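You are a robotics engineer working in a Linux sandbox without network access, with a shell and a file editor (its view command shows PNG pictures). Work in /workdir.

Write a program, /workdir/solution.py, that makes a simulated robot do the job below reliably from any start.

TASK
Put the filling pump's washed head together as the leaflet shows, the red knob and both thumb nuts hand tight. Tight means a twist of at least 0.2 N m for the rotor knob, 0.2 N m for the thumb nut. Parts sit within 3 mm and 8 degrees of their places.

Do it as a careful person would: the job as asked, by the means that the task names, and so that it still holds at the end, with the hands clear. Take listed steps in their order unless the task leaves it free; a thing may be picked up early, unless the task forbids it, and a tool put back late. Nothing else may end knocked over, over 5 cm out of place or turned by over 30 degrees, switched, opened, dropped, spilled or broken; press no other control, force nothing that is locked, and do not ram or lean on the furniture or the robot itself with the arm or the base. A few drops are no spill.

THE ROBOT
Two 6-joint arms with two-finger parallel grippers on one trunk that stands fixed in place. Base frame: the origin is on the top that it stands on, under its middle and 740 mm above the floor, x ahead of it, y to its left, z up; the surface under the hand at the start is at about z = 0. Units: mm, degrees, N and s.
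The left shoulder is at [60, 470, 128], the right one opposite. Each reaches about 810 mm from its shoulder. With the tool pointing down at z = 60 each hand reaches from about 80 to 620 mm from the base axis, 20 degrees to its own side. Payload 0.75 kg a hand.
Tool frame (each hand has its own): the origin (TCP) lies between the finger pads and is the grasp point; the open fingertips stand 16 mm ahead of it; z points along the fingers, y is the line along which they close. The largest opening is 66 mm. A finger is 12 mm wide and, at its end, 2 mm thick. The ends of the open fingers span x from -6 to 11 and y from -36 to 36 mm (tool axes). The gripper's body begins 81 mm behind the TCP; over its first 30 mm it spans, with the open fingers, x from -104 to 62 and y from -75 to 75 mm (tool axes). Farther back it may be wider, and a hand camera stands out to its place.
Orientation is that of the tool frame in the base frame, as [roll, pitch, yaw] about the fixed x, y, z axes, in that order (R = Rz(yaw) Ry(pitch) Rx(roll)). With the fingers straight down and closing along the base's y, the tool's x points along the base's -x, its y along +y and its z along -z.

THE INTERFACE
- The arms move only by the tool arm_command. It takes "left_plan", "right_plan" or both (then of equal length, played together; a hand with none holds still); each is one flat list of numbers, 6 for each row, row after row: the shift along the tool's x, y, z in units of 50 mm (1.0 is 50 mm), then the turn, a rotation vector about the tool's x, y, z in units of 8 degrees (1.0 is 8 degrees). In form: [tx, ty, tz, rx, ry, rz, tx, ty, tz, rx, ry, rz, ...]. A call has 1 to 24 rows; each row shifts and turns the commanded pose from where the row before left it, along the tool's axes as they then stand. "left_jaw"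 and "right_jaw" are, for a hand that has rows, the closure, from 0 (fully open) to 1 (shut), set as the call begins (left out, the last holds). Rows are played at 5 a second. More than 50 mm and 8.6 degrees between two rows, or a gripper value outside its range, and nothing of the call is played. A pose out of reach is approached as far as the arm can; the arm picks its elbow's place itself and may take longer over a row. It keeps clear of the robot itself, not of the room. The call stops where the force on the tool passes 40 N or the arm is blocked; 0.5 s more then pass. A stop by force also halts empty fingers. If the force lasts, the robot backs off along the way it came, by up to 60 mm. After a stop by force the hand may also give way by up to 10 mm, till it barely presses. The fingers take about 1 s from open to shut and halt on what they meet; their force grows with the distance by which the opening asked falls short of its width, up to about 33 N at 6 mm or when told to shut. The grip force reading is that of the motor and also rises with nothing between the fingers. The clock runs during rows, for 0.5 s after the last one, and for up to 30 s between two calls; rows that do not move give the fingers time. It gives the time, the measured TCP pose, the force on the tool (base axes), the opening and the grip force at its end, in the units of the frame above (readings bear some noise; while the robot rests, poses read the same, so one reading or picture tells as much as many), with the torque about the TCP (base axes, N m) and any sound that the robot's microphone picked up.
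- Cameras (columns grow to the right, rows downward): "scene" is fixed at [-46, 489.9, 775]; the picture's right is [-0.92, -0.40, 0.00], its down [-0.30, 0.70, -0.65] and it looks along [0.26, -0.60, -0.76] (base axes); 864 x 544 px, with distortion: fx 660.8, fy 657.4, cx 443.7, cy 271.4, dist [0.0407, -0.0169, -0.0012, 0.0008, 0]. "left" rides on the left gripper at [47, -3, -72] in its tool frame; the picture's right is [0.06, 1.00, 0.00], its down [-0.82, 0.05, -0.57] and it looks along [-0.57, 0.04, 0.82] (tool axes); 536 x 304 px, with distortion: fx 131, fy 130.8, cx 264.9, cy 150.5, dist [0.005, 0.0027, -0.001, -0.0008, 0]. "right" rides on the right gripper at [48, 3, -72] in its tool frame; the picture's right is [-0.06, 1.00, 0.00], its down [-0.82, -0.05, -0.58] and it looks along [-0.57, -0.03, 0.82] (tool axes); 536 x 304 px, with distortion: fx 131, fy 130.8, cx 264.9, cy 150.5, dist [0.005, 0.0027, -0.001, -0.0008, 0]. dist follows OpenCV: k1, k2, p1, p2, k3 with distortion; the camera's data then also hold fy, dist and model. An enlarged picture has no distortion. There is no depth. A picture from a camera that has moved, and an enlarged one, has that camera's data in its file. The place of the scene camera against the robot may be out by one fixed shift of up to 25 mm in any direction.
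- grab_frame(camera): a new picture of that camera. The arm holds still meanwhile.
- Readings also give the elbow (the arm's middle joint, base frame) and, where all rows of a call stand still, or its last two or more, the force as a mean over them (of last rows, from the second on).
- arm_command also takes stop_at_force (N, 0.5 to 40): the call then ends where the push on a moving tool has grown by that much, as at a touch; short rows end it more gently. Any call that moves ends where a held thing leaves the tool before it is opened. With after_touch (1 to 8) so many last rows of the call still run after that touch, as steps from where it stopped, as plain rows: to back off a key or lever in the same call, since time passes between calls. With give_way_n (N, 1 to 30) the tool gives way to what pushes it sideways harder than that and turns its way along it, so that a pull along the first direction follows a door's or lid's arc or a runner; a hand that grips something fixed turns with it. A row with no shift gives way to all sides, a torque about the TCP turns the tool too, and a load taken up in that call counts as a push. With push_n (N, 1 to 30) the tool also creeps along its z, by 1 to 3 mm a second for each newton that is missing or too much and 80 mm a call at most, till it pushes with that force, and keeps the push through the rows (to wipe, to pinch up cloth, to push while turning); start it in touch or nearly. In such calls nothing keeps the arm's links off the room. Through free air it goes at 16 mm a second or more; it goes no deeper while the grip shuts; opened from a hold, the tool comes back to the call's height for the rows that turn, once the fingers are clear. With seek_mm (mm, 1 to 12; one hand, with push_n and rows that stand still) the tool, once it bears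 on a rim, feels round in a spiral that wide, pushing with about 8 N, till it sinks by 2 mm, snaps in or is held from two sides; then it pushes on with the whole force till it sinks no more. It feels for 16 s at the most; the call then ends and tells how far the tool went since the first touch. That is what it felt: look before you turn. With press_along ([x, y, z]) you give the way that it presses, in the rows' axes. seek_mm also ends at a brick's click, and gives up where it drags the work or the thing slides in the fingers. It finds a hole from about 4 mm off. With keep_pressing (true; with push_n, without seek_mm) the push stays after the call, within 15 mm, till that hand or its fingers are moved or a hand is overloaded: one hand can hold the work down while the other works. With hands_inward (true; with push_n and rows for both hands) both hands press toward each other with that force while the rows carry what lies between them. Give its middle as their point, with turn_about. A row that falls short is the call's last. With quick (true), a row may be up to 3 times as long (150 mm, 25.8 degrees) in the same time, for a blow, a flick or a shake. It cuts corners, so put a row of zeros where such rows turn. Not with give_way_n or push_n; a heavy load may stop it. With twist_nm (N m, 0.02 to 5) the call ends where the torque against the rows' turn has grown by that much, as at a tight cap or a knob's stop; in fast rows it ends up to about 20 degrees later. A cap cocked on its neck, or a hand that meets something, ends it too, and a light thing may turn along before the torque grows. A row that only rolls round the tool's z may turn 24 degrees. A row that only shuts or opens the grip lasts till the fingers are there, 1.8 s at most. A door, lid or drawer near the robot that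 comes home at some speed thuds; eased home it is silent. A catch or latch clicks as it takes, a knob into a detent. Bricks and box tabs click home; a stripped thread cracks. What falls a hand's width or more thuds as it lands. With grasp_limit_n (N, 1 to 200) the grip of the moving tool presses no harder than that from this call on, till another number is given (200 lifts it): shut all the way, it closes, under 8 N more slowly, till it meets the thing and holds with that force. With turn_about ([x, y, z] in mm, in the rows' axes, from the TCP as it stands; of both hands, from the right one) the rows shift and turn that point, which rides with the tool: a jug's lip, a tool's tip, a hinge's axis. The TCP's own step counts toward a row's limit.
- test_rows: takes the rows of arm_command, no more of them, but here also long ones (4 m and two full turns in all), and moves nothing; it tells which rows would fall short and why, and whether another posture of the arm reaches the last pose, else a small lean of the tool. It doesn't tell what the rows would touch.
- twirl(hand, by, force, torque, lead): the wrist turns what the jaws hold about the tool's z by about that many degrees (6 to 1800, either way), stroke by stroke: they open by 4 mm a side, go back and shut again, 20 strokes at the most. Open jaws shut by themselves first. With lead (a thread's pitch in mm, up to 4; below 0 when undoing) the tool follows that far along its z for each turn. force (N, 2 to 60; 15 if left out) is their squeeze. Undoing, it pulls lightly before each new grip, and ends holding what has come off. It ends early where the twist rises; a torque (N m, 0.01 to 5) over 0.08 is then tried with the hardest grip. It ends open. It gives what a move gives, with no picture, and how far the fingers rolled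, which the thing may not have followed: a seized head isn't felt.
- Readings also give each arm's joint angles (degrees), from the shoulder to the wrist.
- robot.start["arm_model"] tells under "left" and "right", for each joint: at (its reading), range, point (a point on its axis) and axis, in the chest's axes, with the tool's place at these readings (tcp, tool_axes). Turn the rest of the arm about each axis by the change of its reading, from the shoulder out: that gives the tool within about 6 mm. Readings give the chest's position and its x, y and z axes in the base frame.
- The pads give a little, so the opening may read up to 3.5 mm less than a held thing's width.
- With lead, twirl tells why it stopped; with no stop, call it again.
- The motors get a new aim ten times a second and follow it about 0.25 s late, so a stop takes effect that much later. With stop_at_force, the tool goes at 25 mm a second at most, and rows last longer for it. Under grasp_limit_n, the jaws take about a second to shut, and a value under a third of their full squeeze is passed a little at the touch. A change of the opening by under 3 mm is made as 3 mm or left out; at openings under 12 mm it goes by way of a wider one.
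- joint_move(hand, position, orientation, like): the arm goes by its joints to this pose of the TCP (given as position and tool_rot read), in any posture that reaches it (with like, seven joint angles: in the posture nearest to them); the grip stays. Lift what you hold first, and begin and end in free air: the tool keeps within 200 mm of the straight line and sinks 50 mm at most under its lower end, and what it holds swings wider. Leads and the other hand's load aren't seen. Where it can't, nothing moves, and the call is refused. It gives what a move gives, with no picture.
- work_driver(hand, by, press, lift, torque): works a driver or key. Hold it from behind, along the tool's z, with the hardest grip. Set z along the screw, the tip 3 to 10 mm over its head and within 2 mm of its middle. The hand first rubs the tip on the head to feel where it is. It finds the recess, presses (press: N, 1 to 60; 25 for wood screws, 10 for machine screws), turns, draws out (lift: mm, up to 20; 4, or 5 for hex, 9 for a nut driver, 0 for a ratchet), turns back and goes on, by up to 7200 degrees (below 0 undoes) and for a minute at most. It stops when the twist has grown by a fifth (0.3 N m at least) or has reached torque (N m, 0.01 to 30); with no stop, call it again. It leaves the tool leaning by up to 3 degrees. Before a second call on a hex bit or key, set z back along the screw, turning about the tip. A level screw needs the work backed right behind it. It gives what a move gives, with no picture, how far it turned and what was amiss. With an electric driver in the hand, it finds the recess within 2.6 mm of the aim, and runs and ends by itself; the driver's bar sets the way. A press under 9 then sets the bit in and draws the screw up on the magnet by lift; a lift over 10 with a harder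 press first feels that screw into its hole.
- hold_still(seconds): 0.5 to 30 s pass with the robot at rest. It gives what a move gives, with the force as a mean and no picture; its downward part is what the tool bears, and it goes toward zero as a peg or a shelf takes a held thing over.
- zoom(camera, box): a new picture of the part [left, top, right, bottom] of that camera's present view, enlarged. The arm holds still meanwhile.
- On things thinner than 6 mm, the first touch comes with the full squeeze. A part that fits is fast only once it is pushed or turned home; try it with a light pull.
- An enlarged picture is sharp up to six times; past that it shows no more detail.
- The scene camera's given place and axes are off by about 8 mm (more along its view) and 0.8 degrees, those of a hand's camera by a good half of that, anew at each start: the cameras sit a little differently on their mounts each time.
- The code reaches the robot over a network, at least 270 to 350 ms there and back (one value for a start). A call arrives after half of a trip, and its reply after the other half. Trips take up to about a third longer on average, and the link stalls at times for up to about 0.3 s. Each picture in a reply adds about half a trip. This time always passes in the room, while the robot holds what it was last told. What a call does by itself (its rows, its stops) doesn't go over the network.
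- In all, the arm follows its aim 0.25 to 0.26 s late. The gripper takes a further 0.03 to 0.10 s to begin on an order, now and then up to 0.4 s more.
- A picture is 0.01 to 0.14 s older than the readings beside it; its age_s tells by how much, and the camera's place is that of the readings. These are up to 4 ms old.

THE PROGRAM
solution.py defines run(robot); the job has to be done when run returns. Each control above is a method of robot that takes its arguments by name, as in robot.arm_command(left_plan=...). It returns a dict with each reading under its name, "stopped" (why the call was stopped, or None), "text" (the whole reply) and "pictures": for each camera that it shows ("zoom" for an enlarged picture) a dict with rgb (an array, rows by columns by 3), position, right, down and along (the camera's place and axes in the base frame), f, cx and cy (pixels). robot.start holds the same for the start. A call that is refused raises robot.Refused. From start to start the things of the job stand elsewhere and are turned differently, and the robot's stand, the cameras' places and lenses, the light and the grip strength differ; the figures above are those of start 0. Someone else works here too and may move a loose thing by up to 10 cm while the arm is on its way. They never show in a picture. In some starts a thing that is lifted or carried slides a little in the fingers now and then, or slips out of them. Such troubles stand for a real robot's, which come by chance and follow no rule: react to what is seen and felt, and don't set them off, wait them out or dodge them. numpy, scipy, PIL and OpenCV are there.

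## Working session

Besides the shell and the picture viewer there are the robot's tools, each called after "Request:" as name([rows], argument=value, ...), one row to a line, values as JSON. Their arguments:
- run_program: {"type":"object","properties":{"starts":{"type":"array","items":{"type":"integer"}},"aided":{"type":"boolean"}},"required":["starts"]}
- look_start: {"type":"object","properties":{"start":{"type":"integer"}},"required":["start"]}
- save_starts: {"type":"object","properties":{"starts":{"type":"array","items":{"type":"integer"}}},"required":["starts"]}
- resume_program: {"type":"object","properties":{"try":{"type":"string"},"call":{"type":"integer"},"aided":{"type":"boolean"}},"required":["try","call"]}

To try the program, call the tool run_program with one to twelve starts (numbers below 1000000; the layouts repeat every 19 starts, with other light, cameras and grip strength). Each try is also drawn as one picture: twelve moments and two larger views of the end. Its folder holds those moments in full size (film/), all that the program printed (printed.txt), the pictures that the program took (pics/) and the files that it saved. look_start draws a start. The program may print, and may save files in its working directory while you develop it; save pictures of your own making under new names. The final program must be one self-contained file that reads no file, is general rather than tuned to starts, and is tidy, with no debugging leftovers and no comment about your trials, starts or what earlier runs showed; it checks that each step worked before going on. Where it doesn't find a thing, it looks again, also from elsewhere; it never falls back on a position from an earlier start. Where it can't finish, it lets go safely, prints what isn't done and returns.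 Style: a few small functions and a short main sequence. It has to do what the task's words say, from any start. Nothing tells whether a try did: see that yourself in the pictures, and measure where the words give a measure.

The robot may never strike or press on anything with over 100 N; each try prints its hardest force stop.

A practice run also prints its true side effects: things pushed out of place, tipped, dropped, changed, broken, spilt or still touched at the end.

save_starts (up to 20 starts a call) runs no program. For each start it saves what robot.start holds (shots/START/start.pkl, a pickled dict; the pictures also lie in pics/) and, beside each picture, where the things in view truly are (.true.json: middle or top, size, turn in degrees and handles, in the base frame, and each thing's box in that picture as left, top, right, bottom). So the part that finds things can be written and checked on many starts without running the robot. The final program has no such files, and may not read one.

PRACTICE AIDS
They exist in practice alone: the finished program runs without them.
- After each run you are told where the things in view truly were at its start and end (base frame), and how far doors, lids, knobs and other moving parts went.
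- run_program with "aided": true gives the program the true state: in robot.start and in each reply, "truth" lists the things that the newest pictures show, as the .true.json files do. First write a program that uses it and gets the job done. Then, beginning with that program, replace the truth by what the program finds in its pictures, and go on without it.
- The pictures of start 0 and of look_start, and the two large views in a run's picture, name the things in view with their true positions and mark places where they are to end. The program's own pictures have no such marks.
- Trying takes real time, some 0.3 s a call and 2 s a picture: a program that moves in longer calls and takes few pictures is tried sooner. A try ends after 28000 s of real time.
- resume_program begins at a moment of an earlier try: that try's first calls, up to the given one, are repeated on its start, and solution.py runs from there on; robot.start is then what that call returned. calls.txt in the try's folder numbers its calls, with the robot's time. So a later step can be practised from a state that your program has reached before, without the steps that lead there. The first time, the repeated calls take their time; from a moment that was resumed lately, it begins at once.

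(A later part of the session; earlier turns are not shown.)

View /tmp/m0.png

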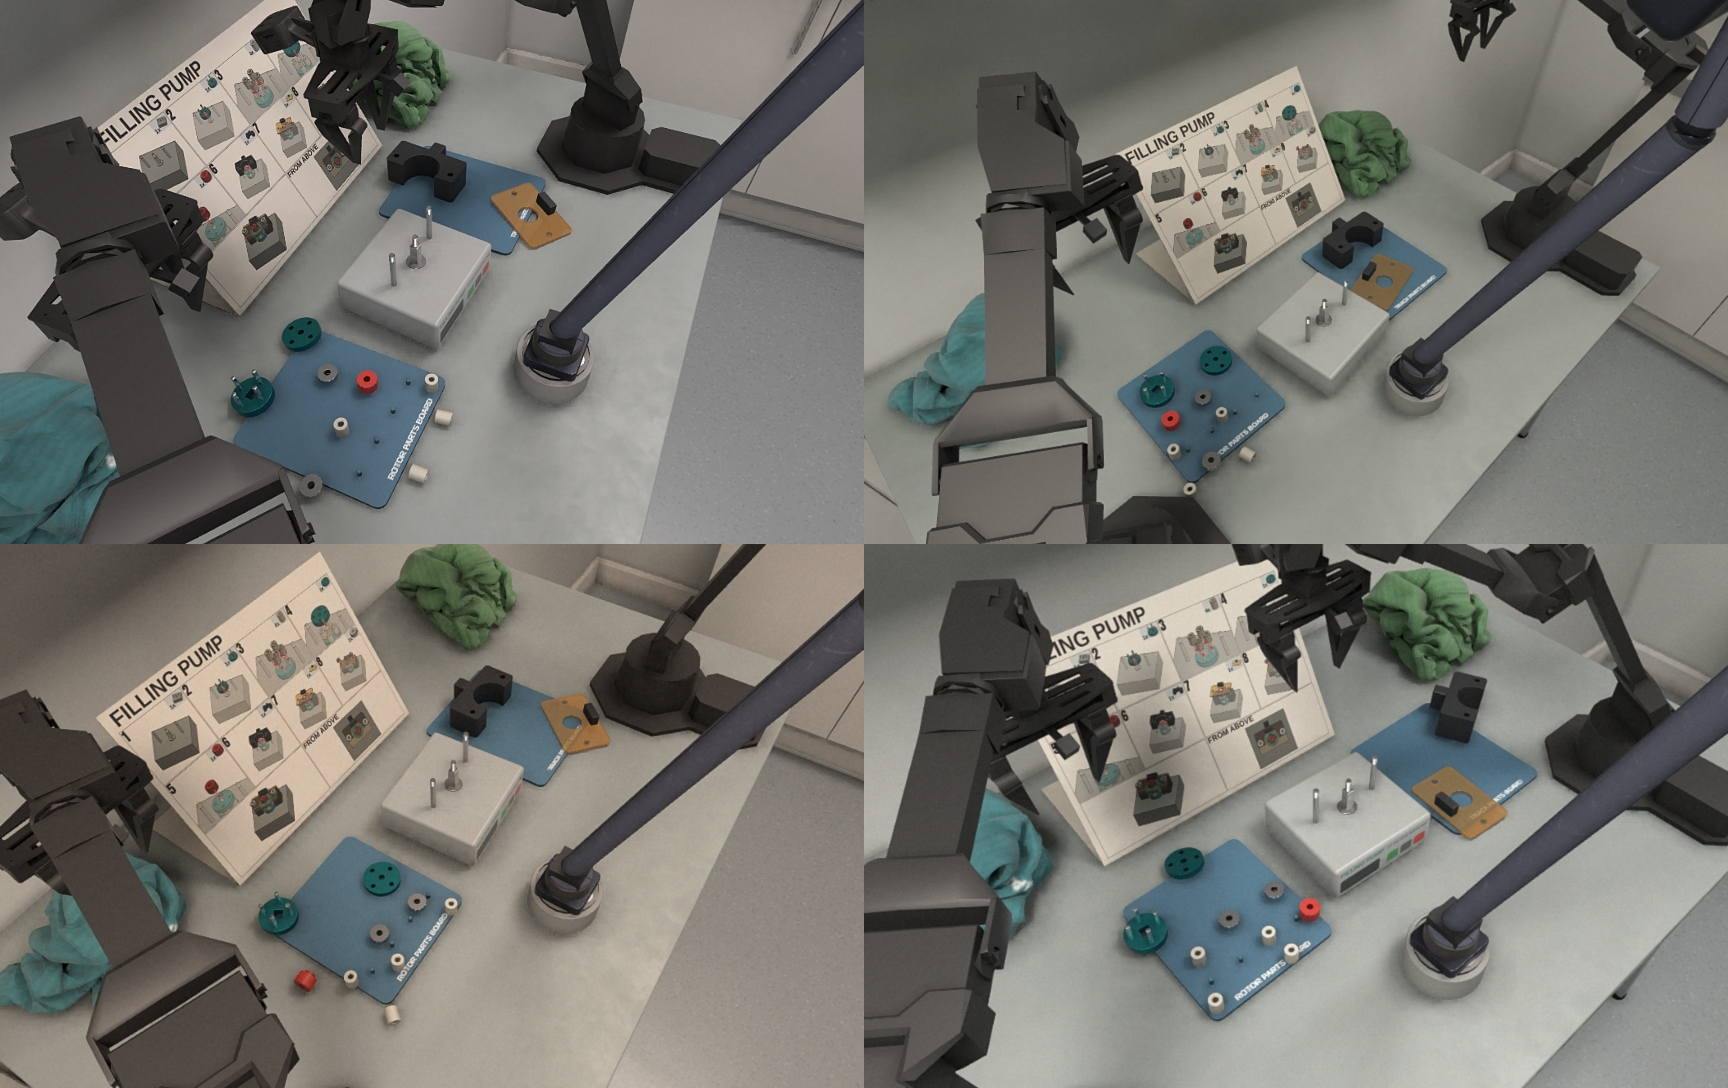

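View /tmp/m1.png

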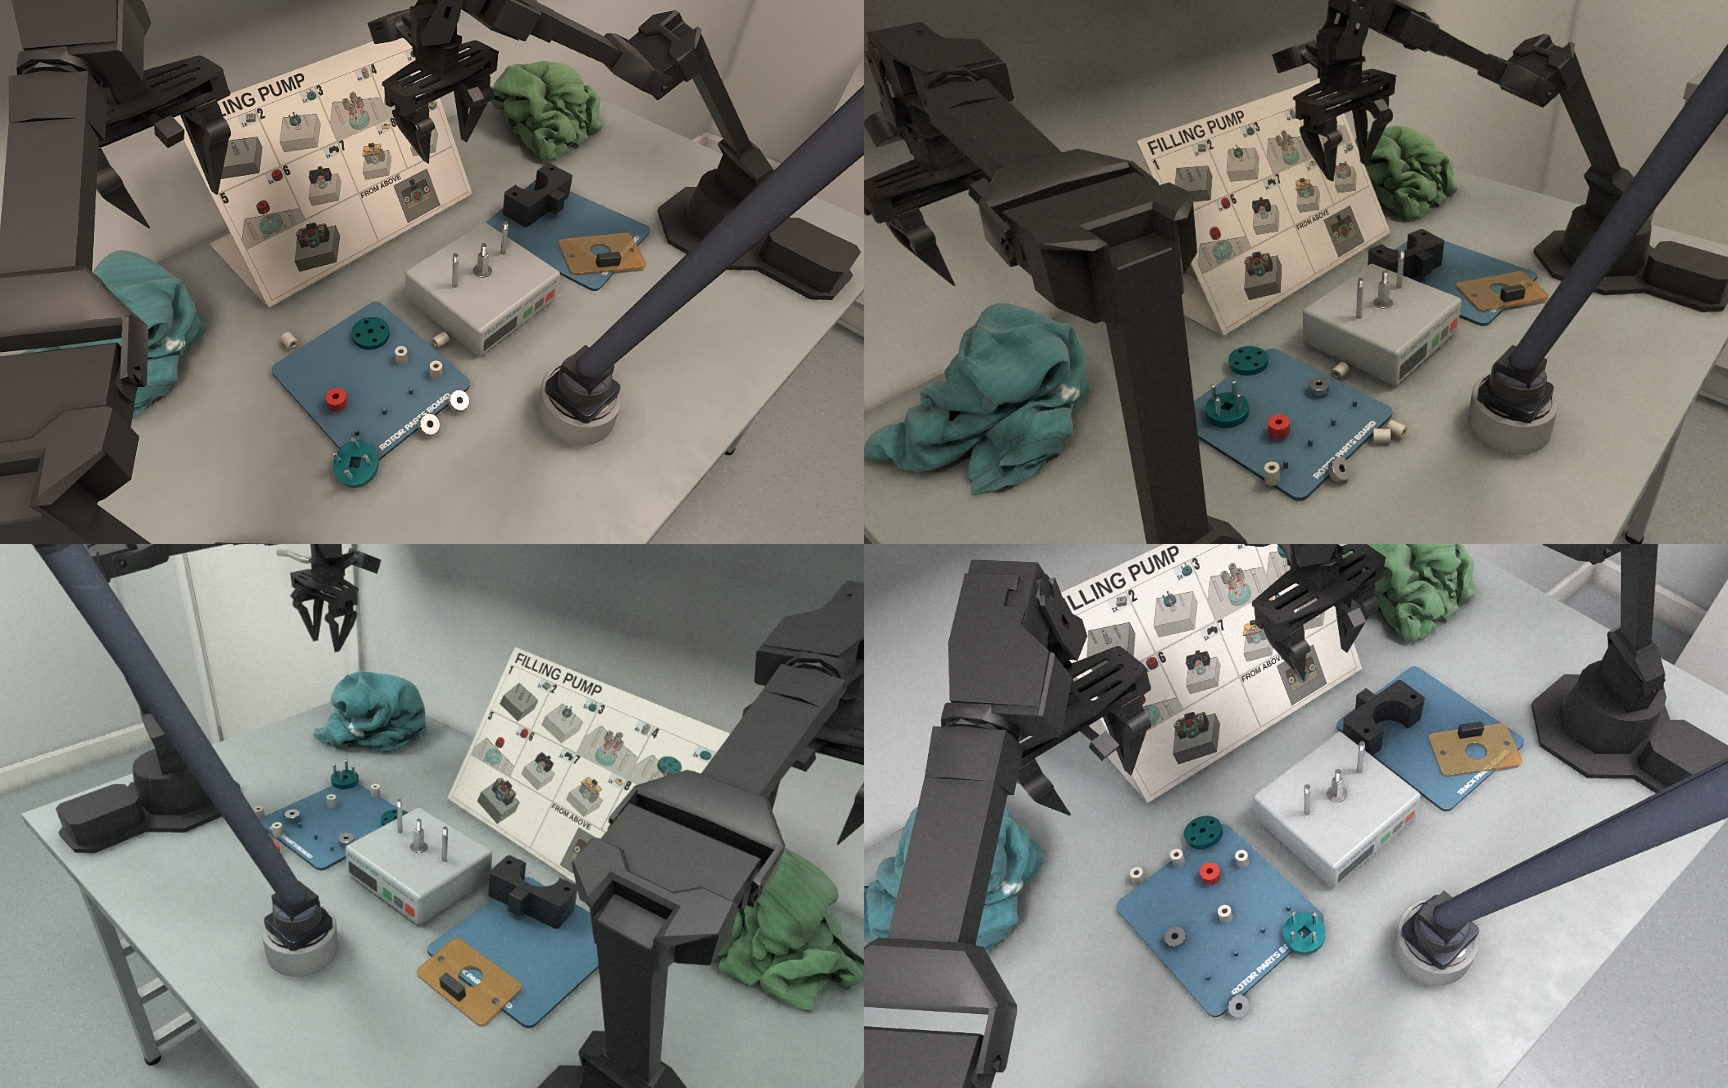

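View /tmp/m2.png

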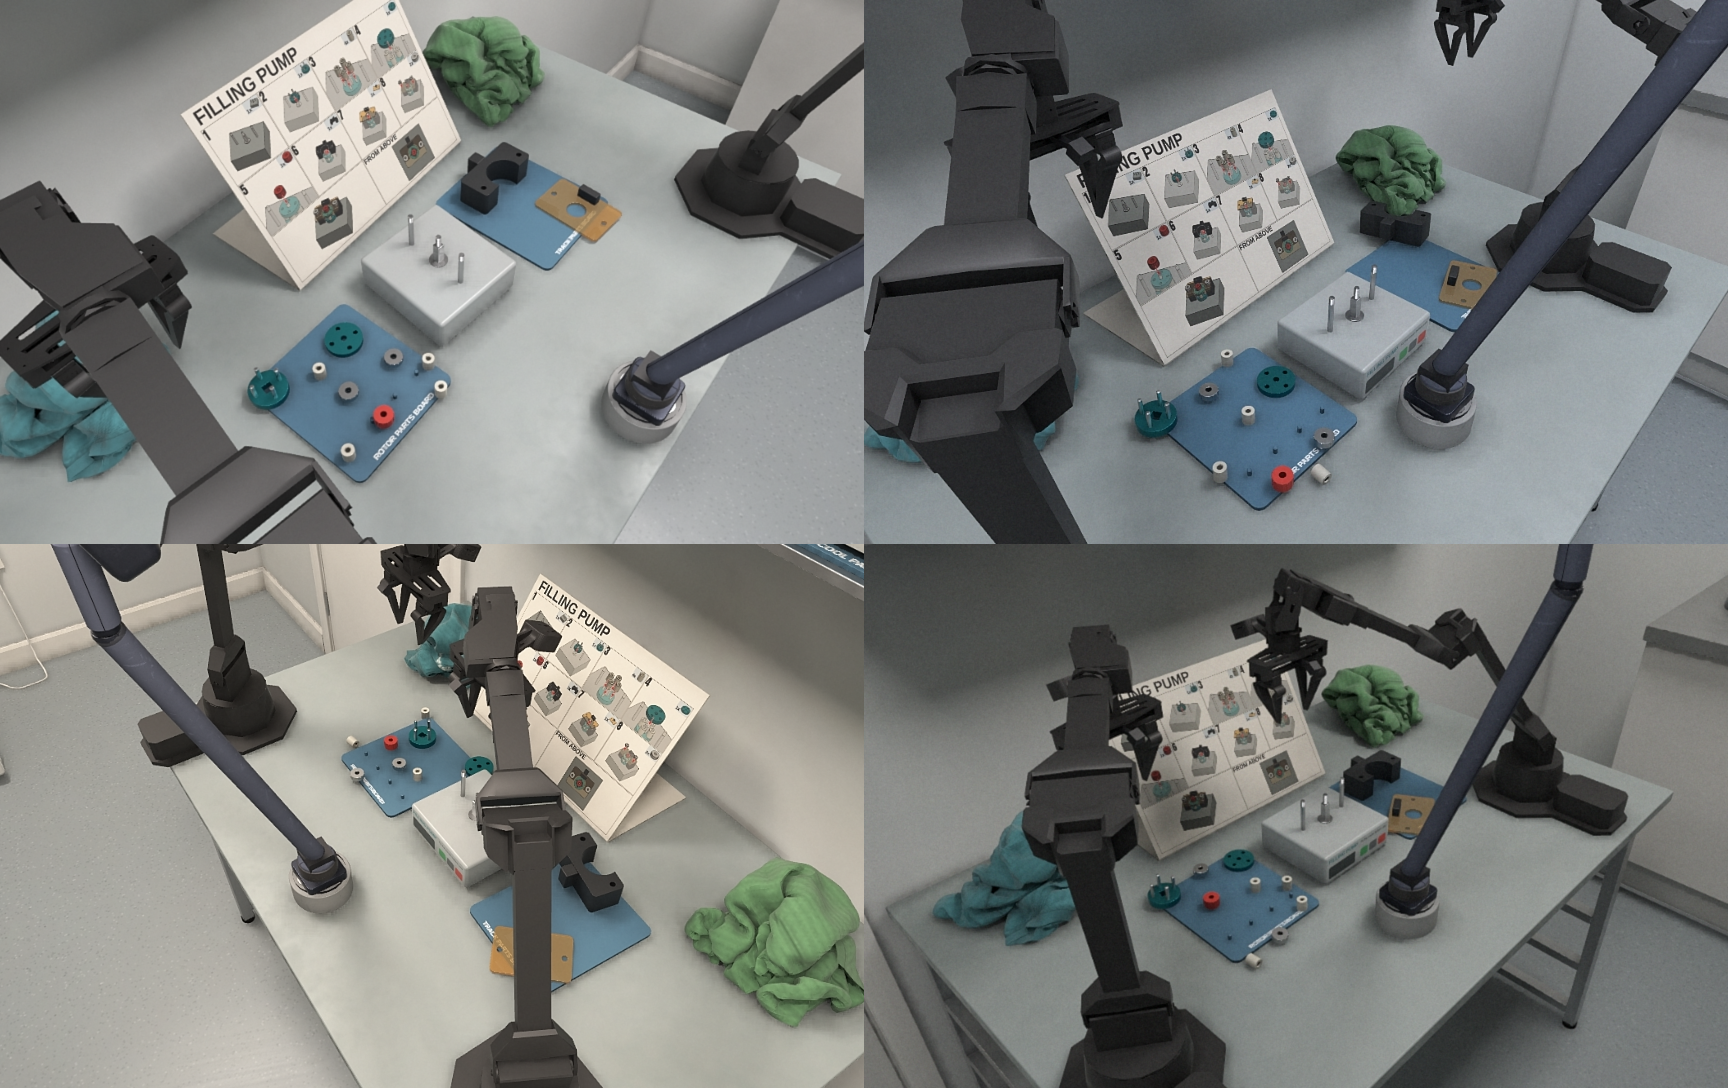

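View /tmp/m3.png

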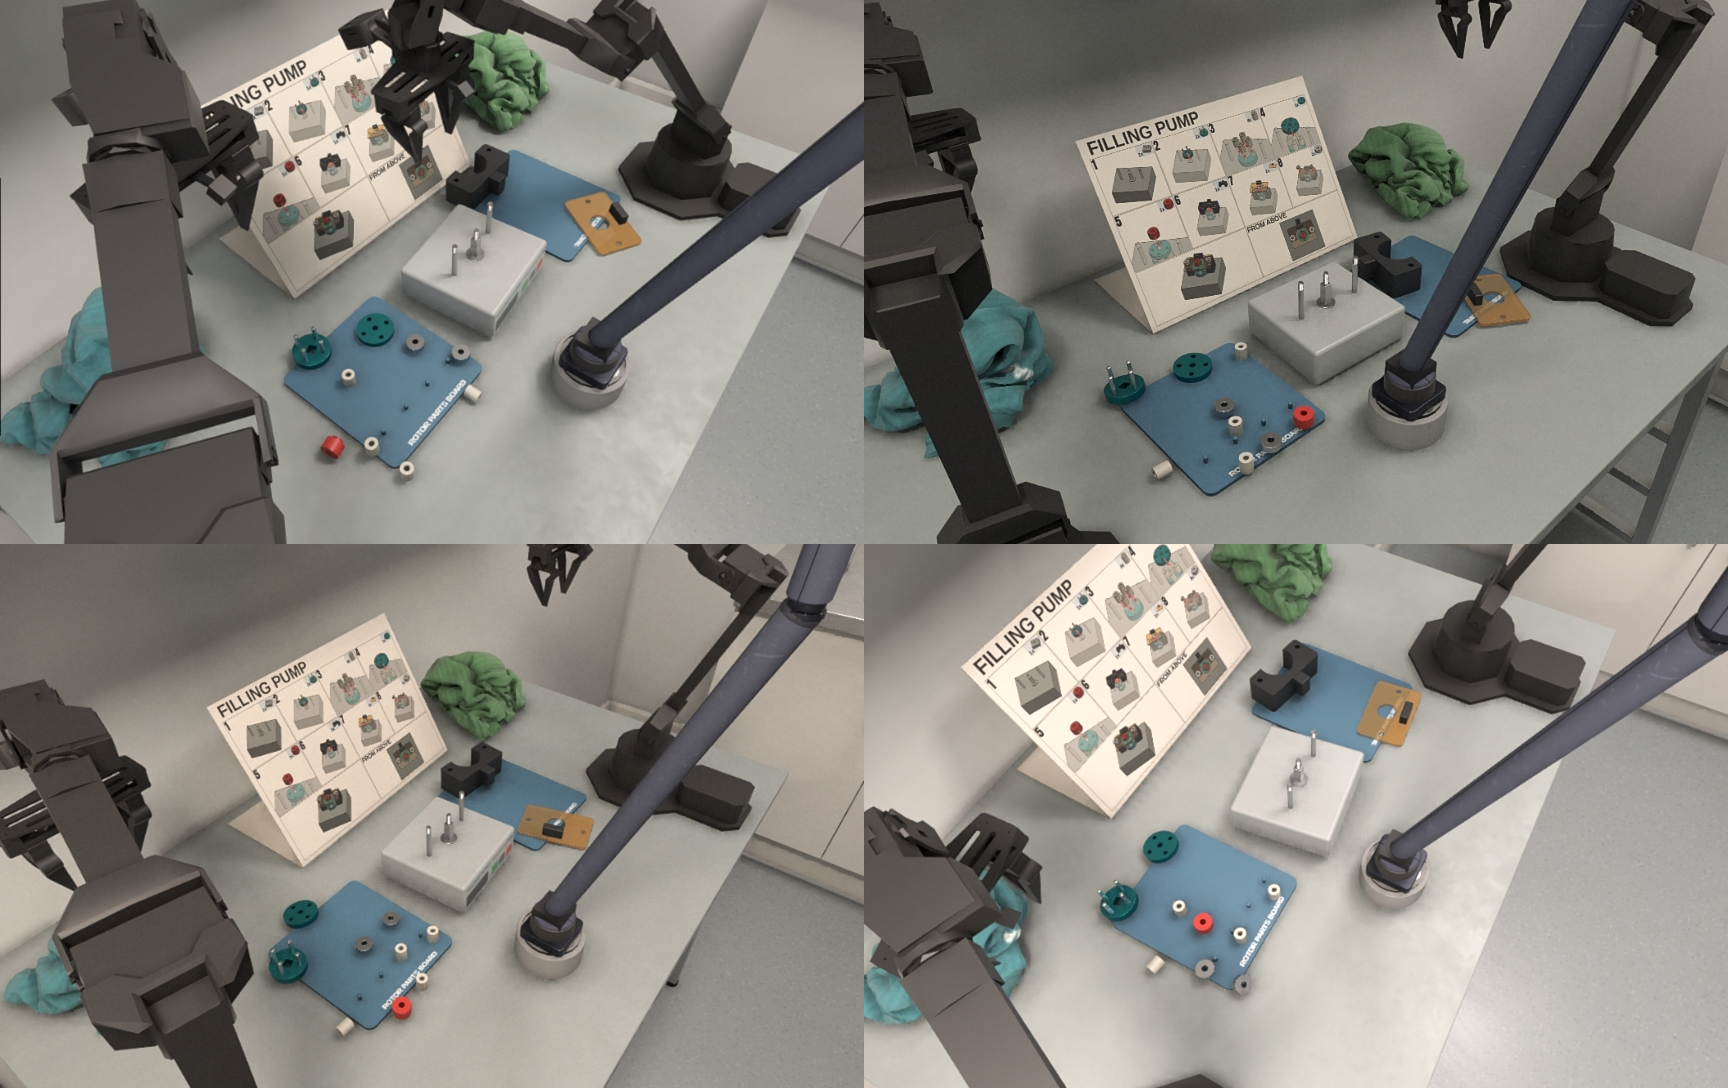

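View /tmp/m4.png

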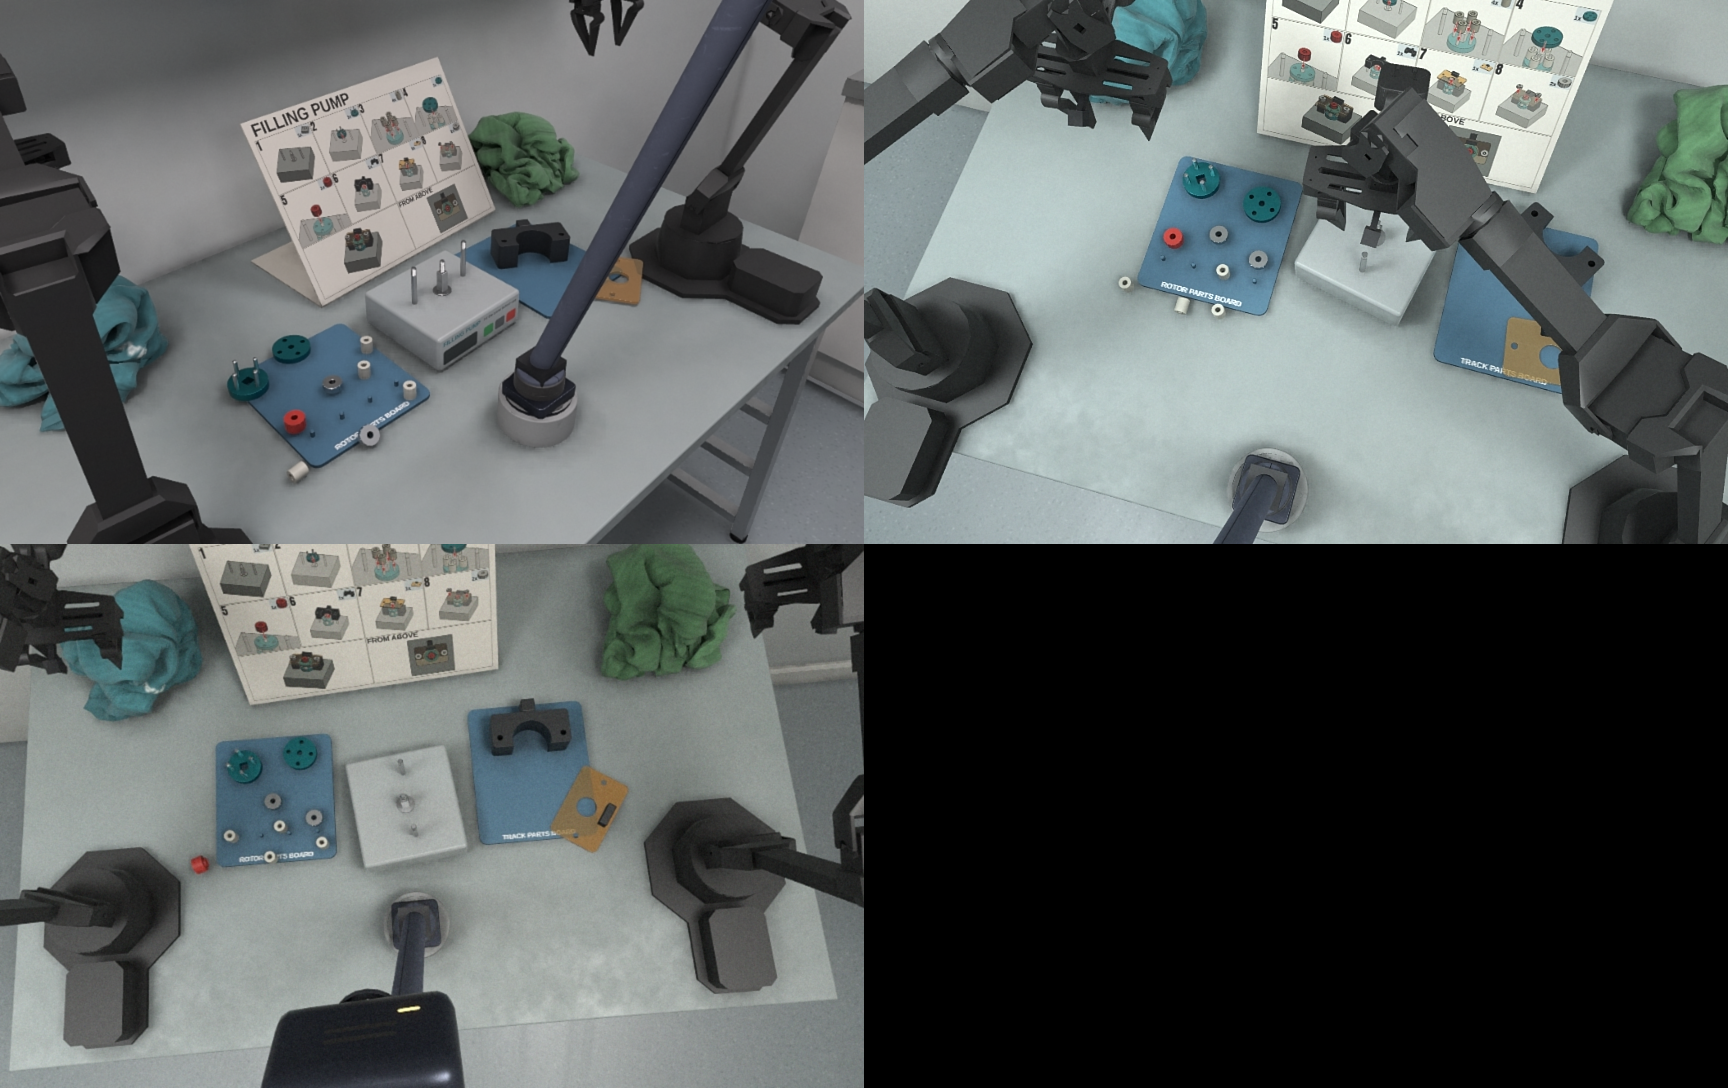

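```bash
cd /workdir; cat > solution.py <<'EOF'
import numpy as np, cv2, pickle, time
def run(robot):
    def z(cam,box,name):
        t=time.time()
        r=robot.zoom(camera=cam,box=box)
        p=r['pictures']['zoom']
        print(name,p['rgb'].shape,p['f'],time.time()-t)
        cv2.imwrite(name+'.png',p['rgb'][:,:,::-1])
    z('scene',[200,70,344,170],'l1')
    z('scene',[300,0,444,100],'l2')
    z('scene',[240,135,384,235],'l3')
    z('scene',[330,65,474,165],'l4')
    z('scene',[290,180,400,260],'l5')
    z('scene',[360,115,470,195],'l6')
    t=time.time()
    r=robot.arm_command(left_plan=[0,0,0.2,0,0,0]*3)
    print(time.time()-t, r['text'], list(r['pictures'].keys()), r.keys())
    t=time.time()
    r=robot.arm_command(left_plan=[0,0,0,0,0,0]*24)
    print(time.time()-t, r['text'], list(r['pictures'].keys()))
    t=time.time()
    r=robot.grab_frame(camera='left')
    print(time.time()-t, r['text'], list(r['pictures'].keys()), r['pictures']['left'].keys())
    t=time.time()
    r=robot.hold_still(seconds=10)
    print(time.time()-t, r['text'], list(r['pictures'].keys()))
    t=time.time()
    r=robot.test_rows(left_plan=[0,0,0.2,0,0,0]*3)
    print(time.time()-t, r)
    r=robot.test_rows(left_plan=[-20,0,0.2,0,0,0]*3)
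    print(time.time()-t, r)
EOF
```

```text
(no output)
```

Request:
run_program(starts=[8])

```text
start 8: the program ran to its end; ended at 22 s after 12 calls; force stops 0; side effects: none; picture: runs/003_start8/film.png
truly, at the start (base frame, mm): filling pump middle [340.0, 4.0, 62.0], turned -6.0 degrees; pump rotor middle [404.0, 291.0, 26.0], turned -10.0 degrees; pump roller middle [261.0, 126.0, 16.0], turned 33.0 degrees; pump roller middle [257.0, 291.0, 16.0], turned 141.0 degrees; pump roller middle [368.0, 230.0, 16.0], turned -106.0 degrees; pump roller middle [221.0, 149.0, 16.0], turned -164.0 degrees; rotor disc middle [380.0, 170.0, 11.0], turned -110.0 degrees; tube track middle [404.0, -215.0, 29.0], turned -90.0 degrees; pump cover middle [253.0, -258.0, 19.0], turned 176.0 degrees; rotor knob middle [254.0, 227.0, 16.0], turned 77.0 degrees; thumb nut middle [316.0, 228.0, 13.0], turned 95.0 degrees; thumb nut middle [303.0, 151.0, 13.0], turned -149.0 degrees; teal t-shirt middle [593.0, 427.0, 44.0], its own corners (two of the hem, then the upper outer ends) [[687.0, 436.0, 4.0], [583.0, 408.0, 2.0], [674.0, 556.0, 12.0], [662.0, 368.0, 1.0]], the middle of its top edge [483.0, 460.0, 5.0], 12% lying open; rotor parts board middle [325.0, 215.0, 8.0], turned -90.0 degrees; green t-shirt middle [581.0, -444.0, 46.0], its own corners (two of the hem, then the upper outer ends) [[483.0, -401.0, 2.0], [515.0, -420.0, 1.0], [485.0, -484.0, 30.0], [485.0, -469.0, 4.0]], the middle of its top edge [640.0, -465.0, 79.0], 12% lying open; track parts board middle [335.0, -215.0, 3.0], turned -90.0 degrees
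truly, at the end (base frame, mm): filling pump middle [340.0, 4.0, 62.0], turned -6.0 degrees; pump rotor middle [404.0, 291.0, 26.0], turned -10.0 degrees; pump roller middle [261.0, 126.0, 16.0], turned 33.0 degrees; pump roller middle [257.0, 291.0, 16.0], turned 141.0 degrees; pump roller middle [368.0, 230.0, 16.0], turned -106.0 degrees; pump roller middle [221.0, 149.0, 16.0], turned -164.0 degrees; rotor disc middle [380.0, 170.0, 11.0], turned -110.0 degrees; tube track middle [404.0, -215.0, 29.0], turned -90.0 degrees; pump cover middle [253.0, -258.0, 19.0], turned 176.0 degrees; rotor knob middle [254.0, 227.0, 16.0], turned 77.0 degrees; thumb nut middle [316.0, 228.0, 13.0], turned 95.0 degrees; thumb nut middle [303.0, 151.0, 13.0], turned -149.0 degrees; teal t-shirt middle [593.0, 427.0, 44.0], its own corners (two of the hem, then the upper outer ends) [[687.0, 436.0, 4.0], [583.0, 408.0, 2.0], [674.0, 556.0, 12.0], [662.0, 368.0, 1.0]], the middle of its top edge [483.0, 460.0, 5.0], 12% lying open; rotor parts board middle [325.0, 215.0, 8.0], turned -90.0 degrees; green t-shirt middle [581.0, -444.0, 46.0], its own corners (two of the hem, then the upper outer ends) [[483.0, -401.0, 2.0], [515.0, -420.0, 1.0], [485.0, -484.0, 30.0], [485.0, -469.0, 4.0]], the middle of its top edge [640.0, -465.0, 79.0], 12% lying open; track parts board middle [335.0, -215.0, 3.0], turned -90.0 degrees
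 'left_elbow', 'right_position', 'right_tool_rot', 'right_contact_force', 'right_torque', 'right_finger_gap', 'right_grip_force', 'right_joint angles', 'right_elbow', "left joints allow a turn about the tool's z of", 'chest position', 'chest axes', 'pictures'])
4.3243772983551025 t: 10.0
left_position: [381.5, 407.9, 241.3]
left_tool_rot: [179.8, -1.3, -180.0]
left_contact_force: [5.4, -1.2, 2.8]
left_mean force: [6.13, -1.39, 3.39]
left_torque: [-0.01, 0.19, 0.05]
left_finger_gap: 66.0
left_grip_force: 0.0
left_joint angles: [10.9, -5.2, 0.0, 93.5, 0.0, 93.0, 10.9]
left_elbow: [92.2, 464.1, 432.1]
right_position: [300.9, -469.2, 325.0]
right_tool_rot: [179.9, -0.6, 180.0]
right_contact_force: [0.0, -0.7, 0.5]
right_mean force: [-0.06, -0.23, 0.53]
right_torque: [0.07, 0.01, 0.03]
right_finger_gap: 66.0
right_grip_force: 0.0
right_joint angles: [0.1, -19.1, 0.0, 90.9, 0.1, 108.9, 0.1]
right_elbow: [18.0, -470.0, 431.0]
left joints allow a turn about the tool's z of: [180.0, -160.0]
chest position: [0.1, -0.1, 128.0]
chest axes: [[1.0, 0.0, 0.0], [0.0, 1.0, 0.0], [0.0, 0.0, 1.0]] []
1.622856855392456 taken ['left'] dict_keys(['position', 'right', 'down', 'along', 'f', 'cx', 'cy', 'fy', 'dist', 'model', 'age_s', 'rgb'])
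8.972273349761963 t: 21.3
left_position: [381.2, 408.1, 241.2]
left_tool_rot: [179.8, -1.2, -179.9]
left_contact_force: [3.1, -0.4, 1.1]
left_mean force: [3.9, -0.9, 1.6]
left_torque: [-0.03, 0.08, 0.01]
left_finger_gap: 66.0
left_grip_force: 0.0
left_joint angles: [10.9, -5.3, 0.0, 93.6, 0.0, 93.0, 10.9]
left_elbow: [91.1, 464.0, 432.0]
right_position: [301.0, -469.2, 324.9]
right_tool_rot: [179.9, -0.6, 180.0]
right_contact_force: [0.0, -0.6, 0.6]
right_mean force: [-0.17, -0.19, 0.22]
right_torque: [0.0, -0.01, 0.03]
right_finger_gap: 66.0
right_grip_force: 0.0
right_joint angles: [0.1, -19.1, 0.0, 90.9, 0.1, 108.9, 0.1]
right_elbow: [18.0, -470.0, 431.0]
chest position: [0.1, -0.1, 128.0]
chest axes: [[1.0, 0.0, 0.0], [0.0, 1.0, 0.0], [0.0, 0.0, 1.0]] []
1.1628267765045166 {'stopped': None, 'text': 'every row is in reach', 'every row is in reach': '', 'pictures': {}}
2.682431936264038 {'stopped': None, 'text': 'left hand would fall short: row 1, 2, 3 (row 1: the arm is stretched; short by 809.0 mm and 0.0 degrees; no clear posture reaches the last pose from here)', 'left hand would fall short': 'row 1, 2, 3 (row 1: the arm is stretched; short by 809.0 mm and 0.0 degrees; no clear posture reaches the last pose from here)', 'pictures': {}}
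```

```bash
cd /workdir/runs/003_start8; head -c 2500 printed.txt; cat calls.txt; python3 -c "
import cv2,numpy as np
a=[cv2.imread(f'l{i}.png') for i in range(1,7)]
cv2.imwrite('/tmp/a.png',np.vstack([np.hstack(a[0:2]),np.hstack(a[2:4])]))
cv2.imwrite('/tmp/b.png',np.hstack(a[4:6]))"
```

```text
l1 (544, 864, 3) 3667.1 1.5036027431488037
l2 (544, 864, 3) 3694.2 1.5641570091247559
l3 (544, 864, 3) 3658.2 1.4298841953277588
l4 (544, 864, 3) 3679.1 1.5792839527130127
l5 (544, 864, 3) 4565.2 1.2622199058532715
l6 (544, 864, 3) 4583.8 1.3856680393218994
1.648688793182373 t: 4.4
left_position: [382.0, 407.6, 242.6]
left_tool_rot: [179.8, -1.2, -180.0]
left_contact_force: [7.4, -0.7, 4.5]
left_torque: [-0.01, 0.21, 0.0]
left_finger_gap: 66.0
left_grip_force: 0.1
left_joint angles: [11.0, -5.1, 0.0, 93.1, 0.1, 93.3, 10.9]
left_elbow: [92.2, 464.1, 432.1]
right_position: [300.9, -469.2, 325.1]
right_tool_rot: [179.9, -0.6, 180.0]
right_contact_force: [0.4, -0.4, 0.4]
right_torque: [0.06, 0.07, 0.02]
right_finger_gap: 66.0
right_grip_force: 0.0
right_joint angles: [0.1, -19.1, 0.0, 90.9, 0.1, 108.9, 0.1]
right_elbow: [18.0, -470.0, 431.0]
left joints allow a turn about the tool's z of: [180.0, -160.0]
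chest position: [0.1, -0.1, 128.0]
chest axes: [[1.0, 0.0, 0.0], [0.0, 1.0, 0.0], [0.0, 0.0, 1.0]] [] dict_keys(['stopped', 'text', 't', 'left_position', 'left_tool_rot', 'left_contact_force', 'left_torque', 'left_finger_gap', 'left_grip_force', 'left_joint angles', 'left_elbow', 'right_position', 'right_tool_rot', 'right_contact_force', 'right_torque', 'right_finger_gap', 'right_grip_force', 'right_joint angles', 'right_elbow', "left joints allow a turn about the tool's z of", 'chest position', 'chest axes', 'pictures'])
4.3243772983551025 t: 10.0
left_position: [381.5, 407.9, 241.3]
left_tool_rot: [179.8, -1.3, -180.0]
left_contact_force: [5.4, -1.2, 2.8]
left_mean force: [6.13, -1.39, 3.39]
left_torque: [-0.01, 0.19, 0.05]
left_finger_gap: 66.0
left_grip_force: 0.0
left_joint angles: [10.9, -5.2, 0.0, 93.5, 0.0, 93.0, 10.9]
left_elbow: [92.2, 464.1, 432.1]
right_position: [300.9, -469.2, 325.0]
right_tool_rot: [179.9, -0.6, 180.0]
right_contact_force: [0.0, -0.7, 0.5]
right_mean force: [-0.06, -0.23, 0.53]
right_torque: [0.07, 0.01, 0.03]
right_finger_gap: 66.0
right_grip_force: 0.0
right_joint angles: [0.1, -19.1, 0.0, 90.9, 0.1, 108.9, 0.1]
right_elbow: [18.0, -470.0, 431.0]
left joints allow a turn about the tool's z of: [180.0, -160.0]
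chest position: [0.1, -0.1, 128.0]
chest axes: [[1.0, 0.0, 0.0], [0.0, 1.0, 0.0], [0.0, 0.0, 1.0]] []
1.622856855392456 taken ['left'] dict_keys(['position', 'right', 'down', 'along', 'f', 'cx', 'cy', 'fy', 'dist', 'model', 'age_s', 'rgb'])
8.972273349761963 t: 21.3
left_position: [381.2, 408.1, 241.2]
left_tool_rot: [1791 0.2 s zoom
2 0.8 s zoom
3 1.2 s zoom
4 1.8 s zoom
5 2.3 s zoom
6 2.8 s zoom
7 4.4 s arm_command
8 10.0 s arm_command
9 10.3 s grab_frame
10 21.3 s hold_still
11 21.6 s test_rows
12 21.9 s test_rows
```

View /tmp/a.png

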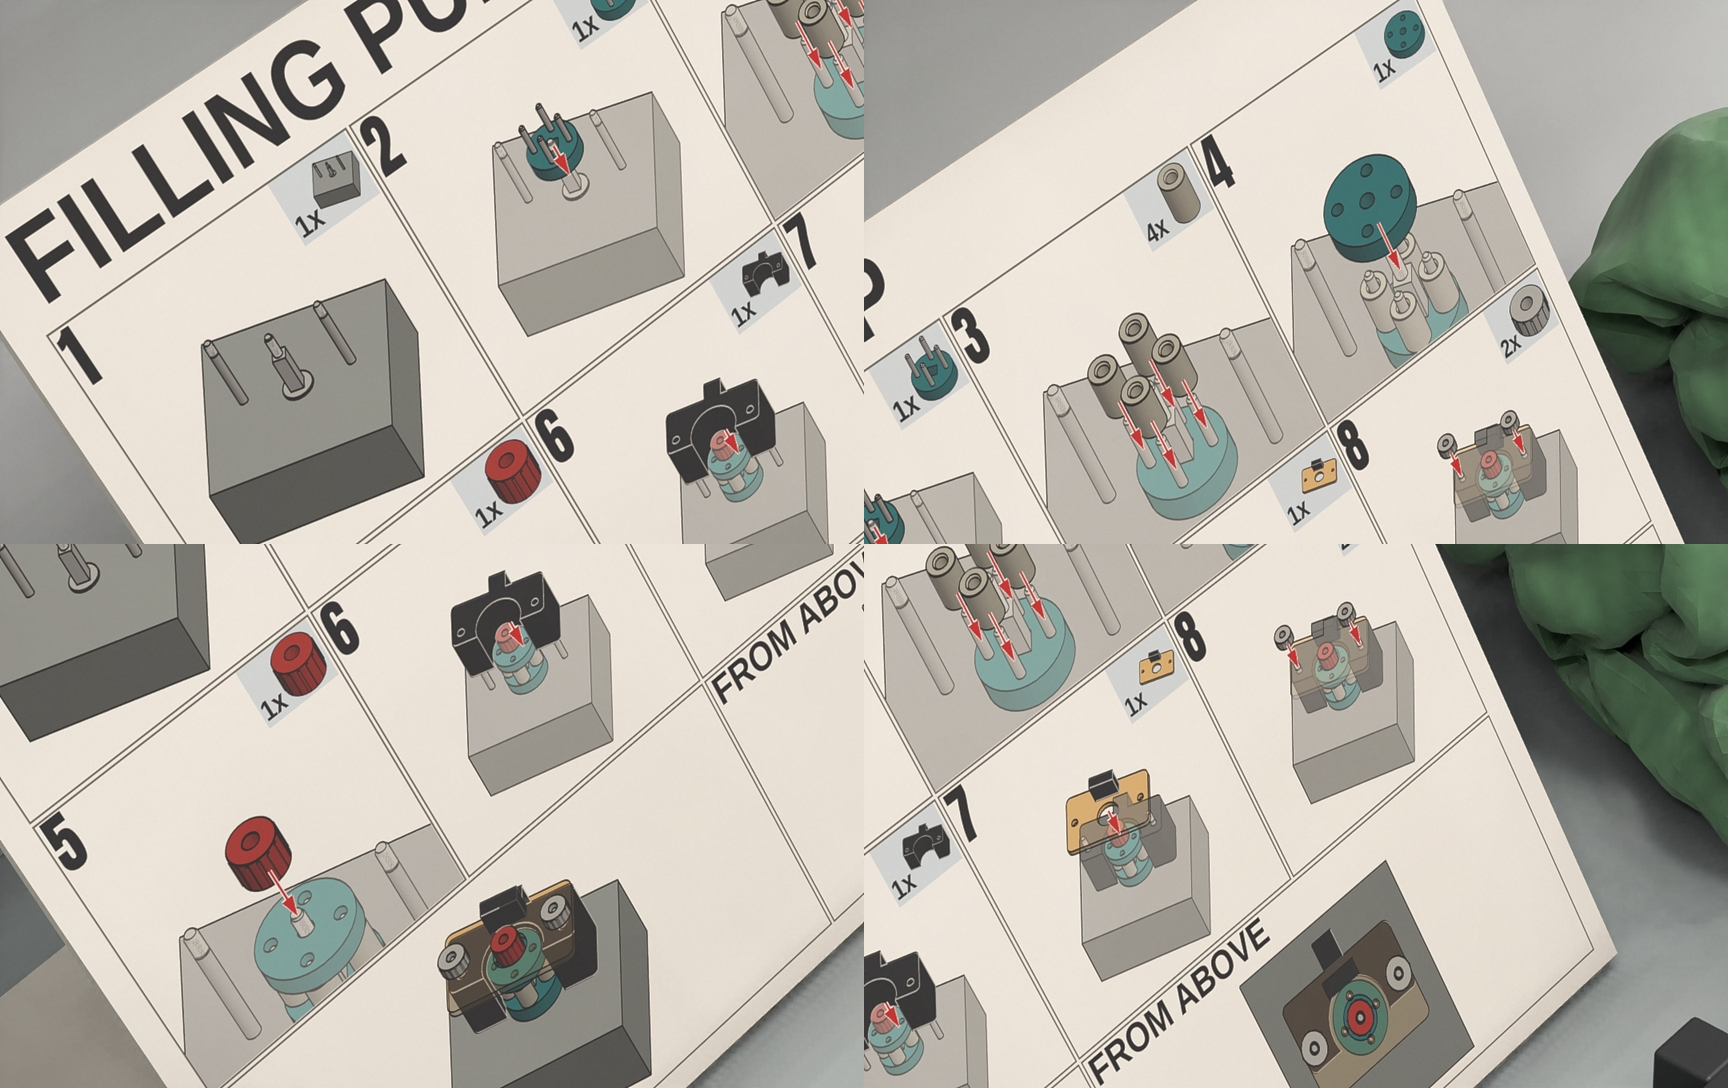

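View /tmp/b.png

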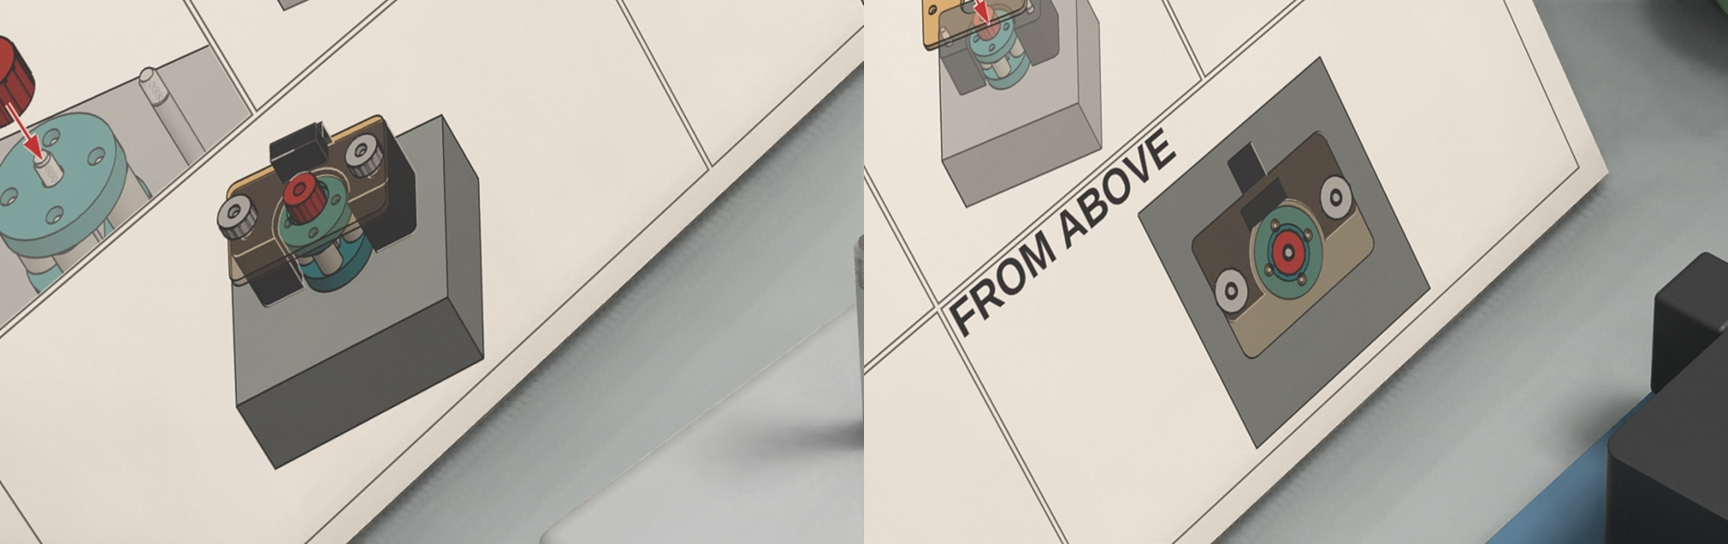

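```bash
mkdir -p /workdir/dev; cd /workdir
cat > dev/lib0.py <<'EOF'
import numpy as np, cv2, pickle, time
from scipy.spatial.transform import Rotation as Rot
DOWN=np.diag([-1.,1,-1])
def pose(R=np.eye(3),p=(0,0,0)):
    T=np.eye(4);T[:3,:3]=R;T[:3,3]=p;return T
def rv(v): return Rot.from_rotvec(np.radians(v)).as_matrix()
def tool(p,yaw=0,tilt=0): return pose(rv([0,0,yaw])@DOWN@rv([0,tilt,0]),p)
class Arm:
    def __init__(s,robot,side):
        s.robot,s.side=robot,side; s.r=robot.start; s.log=[]; s.cmd=s.T; s.n=0
    @property
    def T(s): return pose(Rot.from_euler('xyz',s.r[s.side+'_tool_rot'],degrees=True).as_matrix(),s.r[s.side+'_position'])
    def rows(s,A,B,v=40,w=8):
        d=B[:3,3]-A[:3,3]; r=Rot.from_matrix(A[:3,:3].T@B[:3,:3]).as_rotvec(degrees=True)
        n=int(max(1,np.ceil(np.linalg.norm(d)/v),np.ceil(np.linalg.norm(r)/w)))
        return [list((A[:3,:3]@rv(r*i/n)).T@d/n/50)+list(r/n/8) for i in range(n)]
    def send(s,rows,**k):
        if 'jaw' in k: k[s.side+'_jaw']=k.pop('jaw')
        for i in range(0,len(rows),24):
            s.r=s.robot.arm_command(**{s.side+'_plan':[float(x) for r in rows[i:i+24] for x in r]},**k)
            if s.r['stopped']: print('STOP',s.r['stopped']);break
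    def go(s,B,v=40,still=0,**k):
        s.send(s.rows(s.cmd,B,v)+[[0]*6]*still,**k); s.cmd=B; s.show()
    def show(s):
        T=s.T;B=s.cmd
        print(s.side,'t',s.r['t'],'cmd',B[:3,3].round(1),'err',(T[:3,3]-B[:3,3]).round(1),Rot.from_matrix(T[:3,:3]@B[:3,:3].T).as_rotvec(degrees=True).round(1),'F',s.r[s.side+'_contact_force'],'gap',s.r[s.side+'_finger_gap'],s.r[s.side+'_joint angles'])
    def pic(s,name,zoom=None,c=(268,152),cam=None):
        cam=cam or s.side
        if zoom:
            w,h=(536,304) if cam!='scene' else (864,544)
            w/=2*zoom;h/=2*zoom
            r=s.robot.zoom(camera=cam,box=[int(c[0]-w),int(c[1]-h),int(c[0]+w),int(c[1]+h)]);p=r['pictures']['zoom']
        else:
            r=s.robot.grab_frame(camera=cam);p=r['pictures'][cam]
        p=dict(p,T=s.T,cmd=s.cmd,gap=s.r[s.side+'_finger_gap'],truth=r.get('truth'))
        pickle.dump(p,open(name+'.pkl','wb'))
        cv2.imwrite(name+'.png',p['rgb'][:,:,::-1]); return p
def truth(robot,name): return [t for t in robot.start['truth'] if t['name']==name]
EOF
cat > dev/e1.py <<'EOF'
def run(robot):
    t0=time.time(); print('begin',t0)
    L,R=Arm(robot,'left'),Arm(robot,'right')
    pump=truth(robot,'filling pump')[0]; c=np.array(pump['centre']); 
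    for n,z in (('filling pump',4.5),('tube track',6),('pump cover',6),('pump rotor',6),('rotor disc',6),('rotor knob',6),('thumb nut',6),('pump roller',6)):
        t=truth(robot,n)[0]; p=robot.start['pictures']['scene']; d=np.array(t['centre'])-p['position']
        u=(p['cx']+p['f']*(d@p['right'])/(d@p['along']),p['cy']+p['f']*(d@p['down'])/(d@p['along']))
        u=(np.clip(u[0],100,764),np.clip(u[1],62,482))
        L.pic('s_'+n.split()[1],z,u,'scene')
    for a in (L,R):
        a.pic(a.side+'_open',2.5); a.pic(a.side+'_open1')
    for j,n in ((0.5,'half'),(0.75,'q'),(1,'shut')):
        L.go(L.cmd,jaw=j,still=4); L.pic('left_'+n,5)
    L.go(L.cmd,jaw=0)
    def view(a,p,yaw,name,zooms,tilt=0):
        a.go(tool((a.cmd[0,3],a.cmd[1,3],max(a.cmd[2,3],190)),0) if 0 else pose(a.cmd[:3,:3],(a.cmd[0,3],a.cmd[1,3],max(a.cmd[2,3],p[2],130))))
        a.go(tool((p[0],p[1],a.cmd[2,3]),yaw,tilt)); a.go(tool(p,yaw,tilt))
        for z in zooms: a.pic(f'{name}_{z}',z,(268,125))
    for n,zs in (('pump rotor',[3.5]),('rotor disc',[4]),('rotor knob',[5]),('thumb nut',[5]),('pump roller',[5])):
        for i,t in enumerate(truth(robot,n)[:3]):
            p=np.array(t['centre']); view(L,(p[0]+20,p[1],t['foot_top_z'][1]+35),0,n.split()[1]+str(i),zs)
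    L.go(tool((L.cmd[0,3],L.cmd[1,3],200))); L.go(tool((250,400,220)))
    for n in ('tube track','pump cover'):
        t=truth(robot,n)[0]; p=np.array(t['centre']); view(R,(p[0]+20,p[1],t['foot_top_z'][1]+50),0,n.split()[1],[2])
    R.go(tool((R.cmd[0,3],R.cmd[1,3],190)))
    for yaw in (0,45,90,135):
        view(R,(c[0]+15,c[1],165),yaw,f'pump{yaw}',[1.5,3])
    print('small steps')
    for ax in range(3):
        for k in (1,1,1,1,-1,-1,-1,-1,3,-3):
            B=R.cmd.copy();B[ax,3]+=k;R.go(B)
    print('end',time.time(),time.time()-t0)
EOF
cat dev/lib0.py dev/e1.py > solution.py
```

```text
(no output)
```

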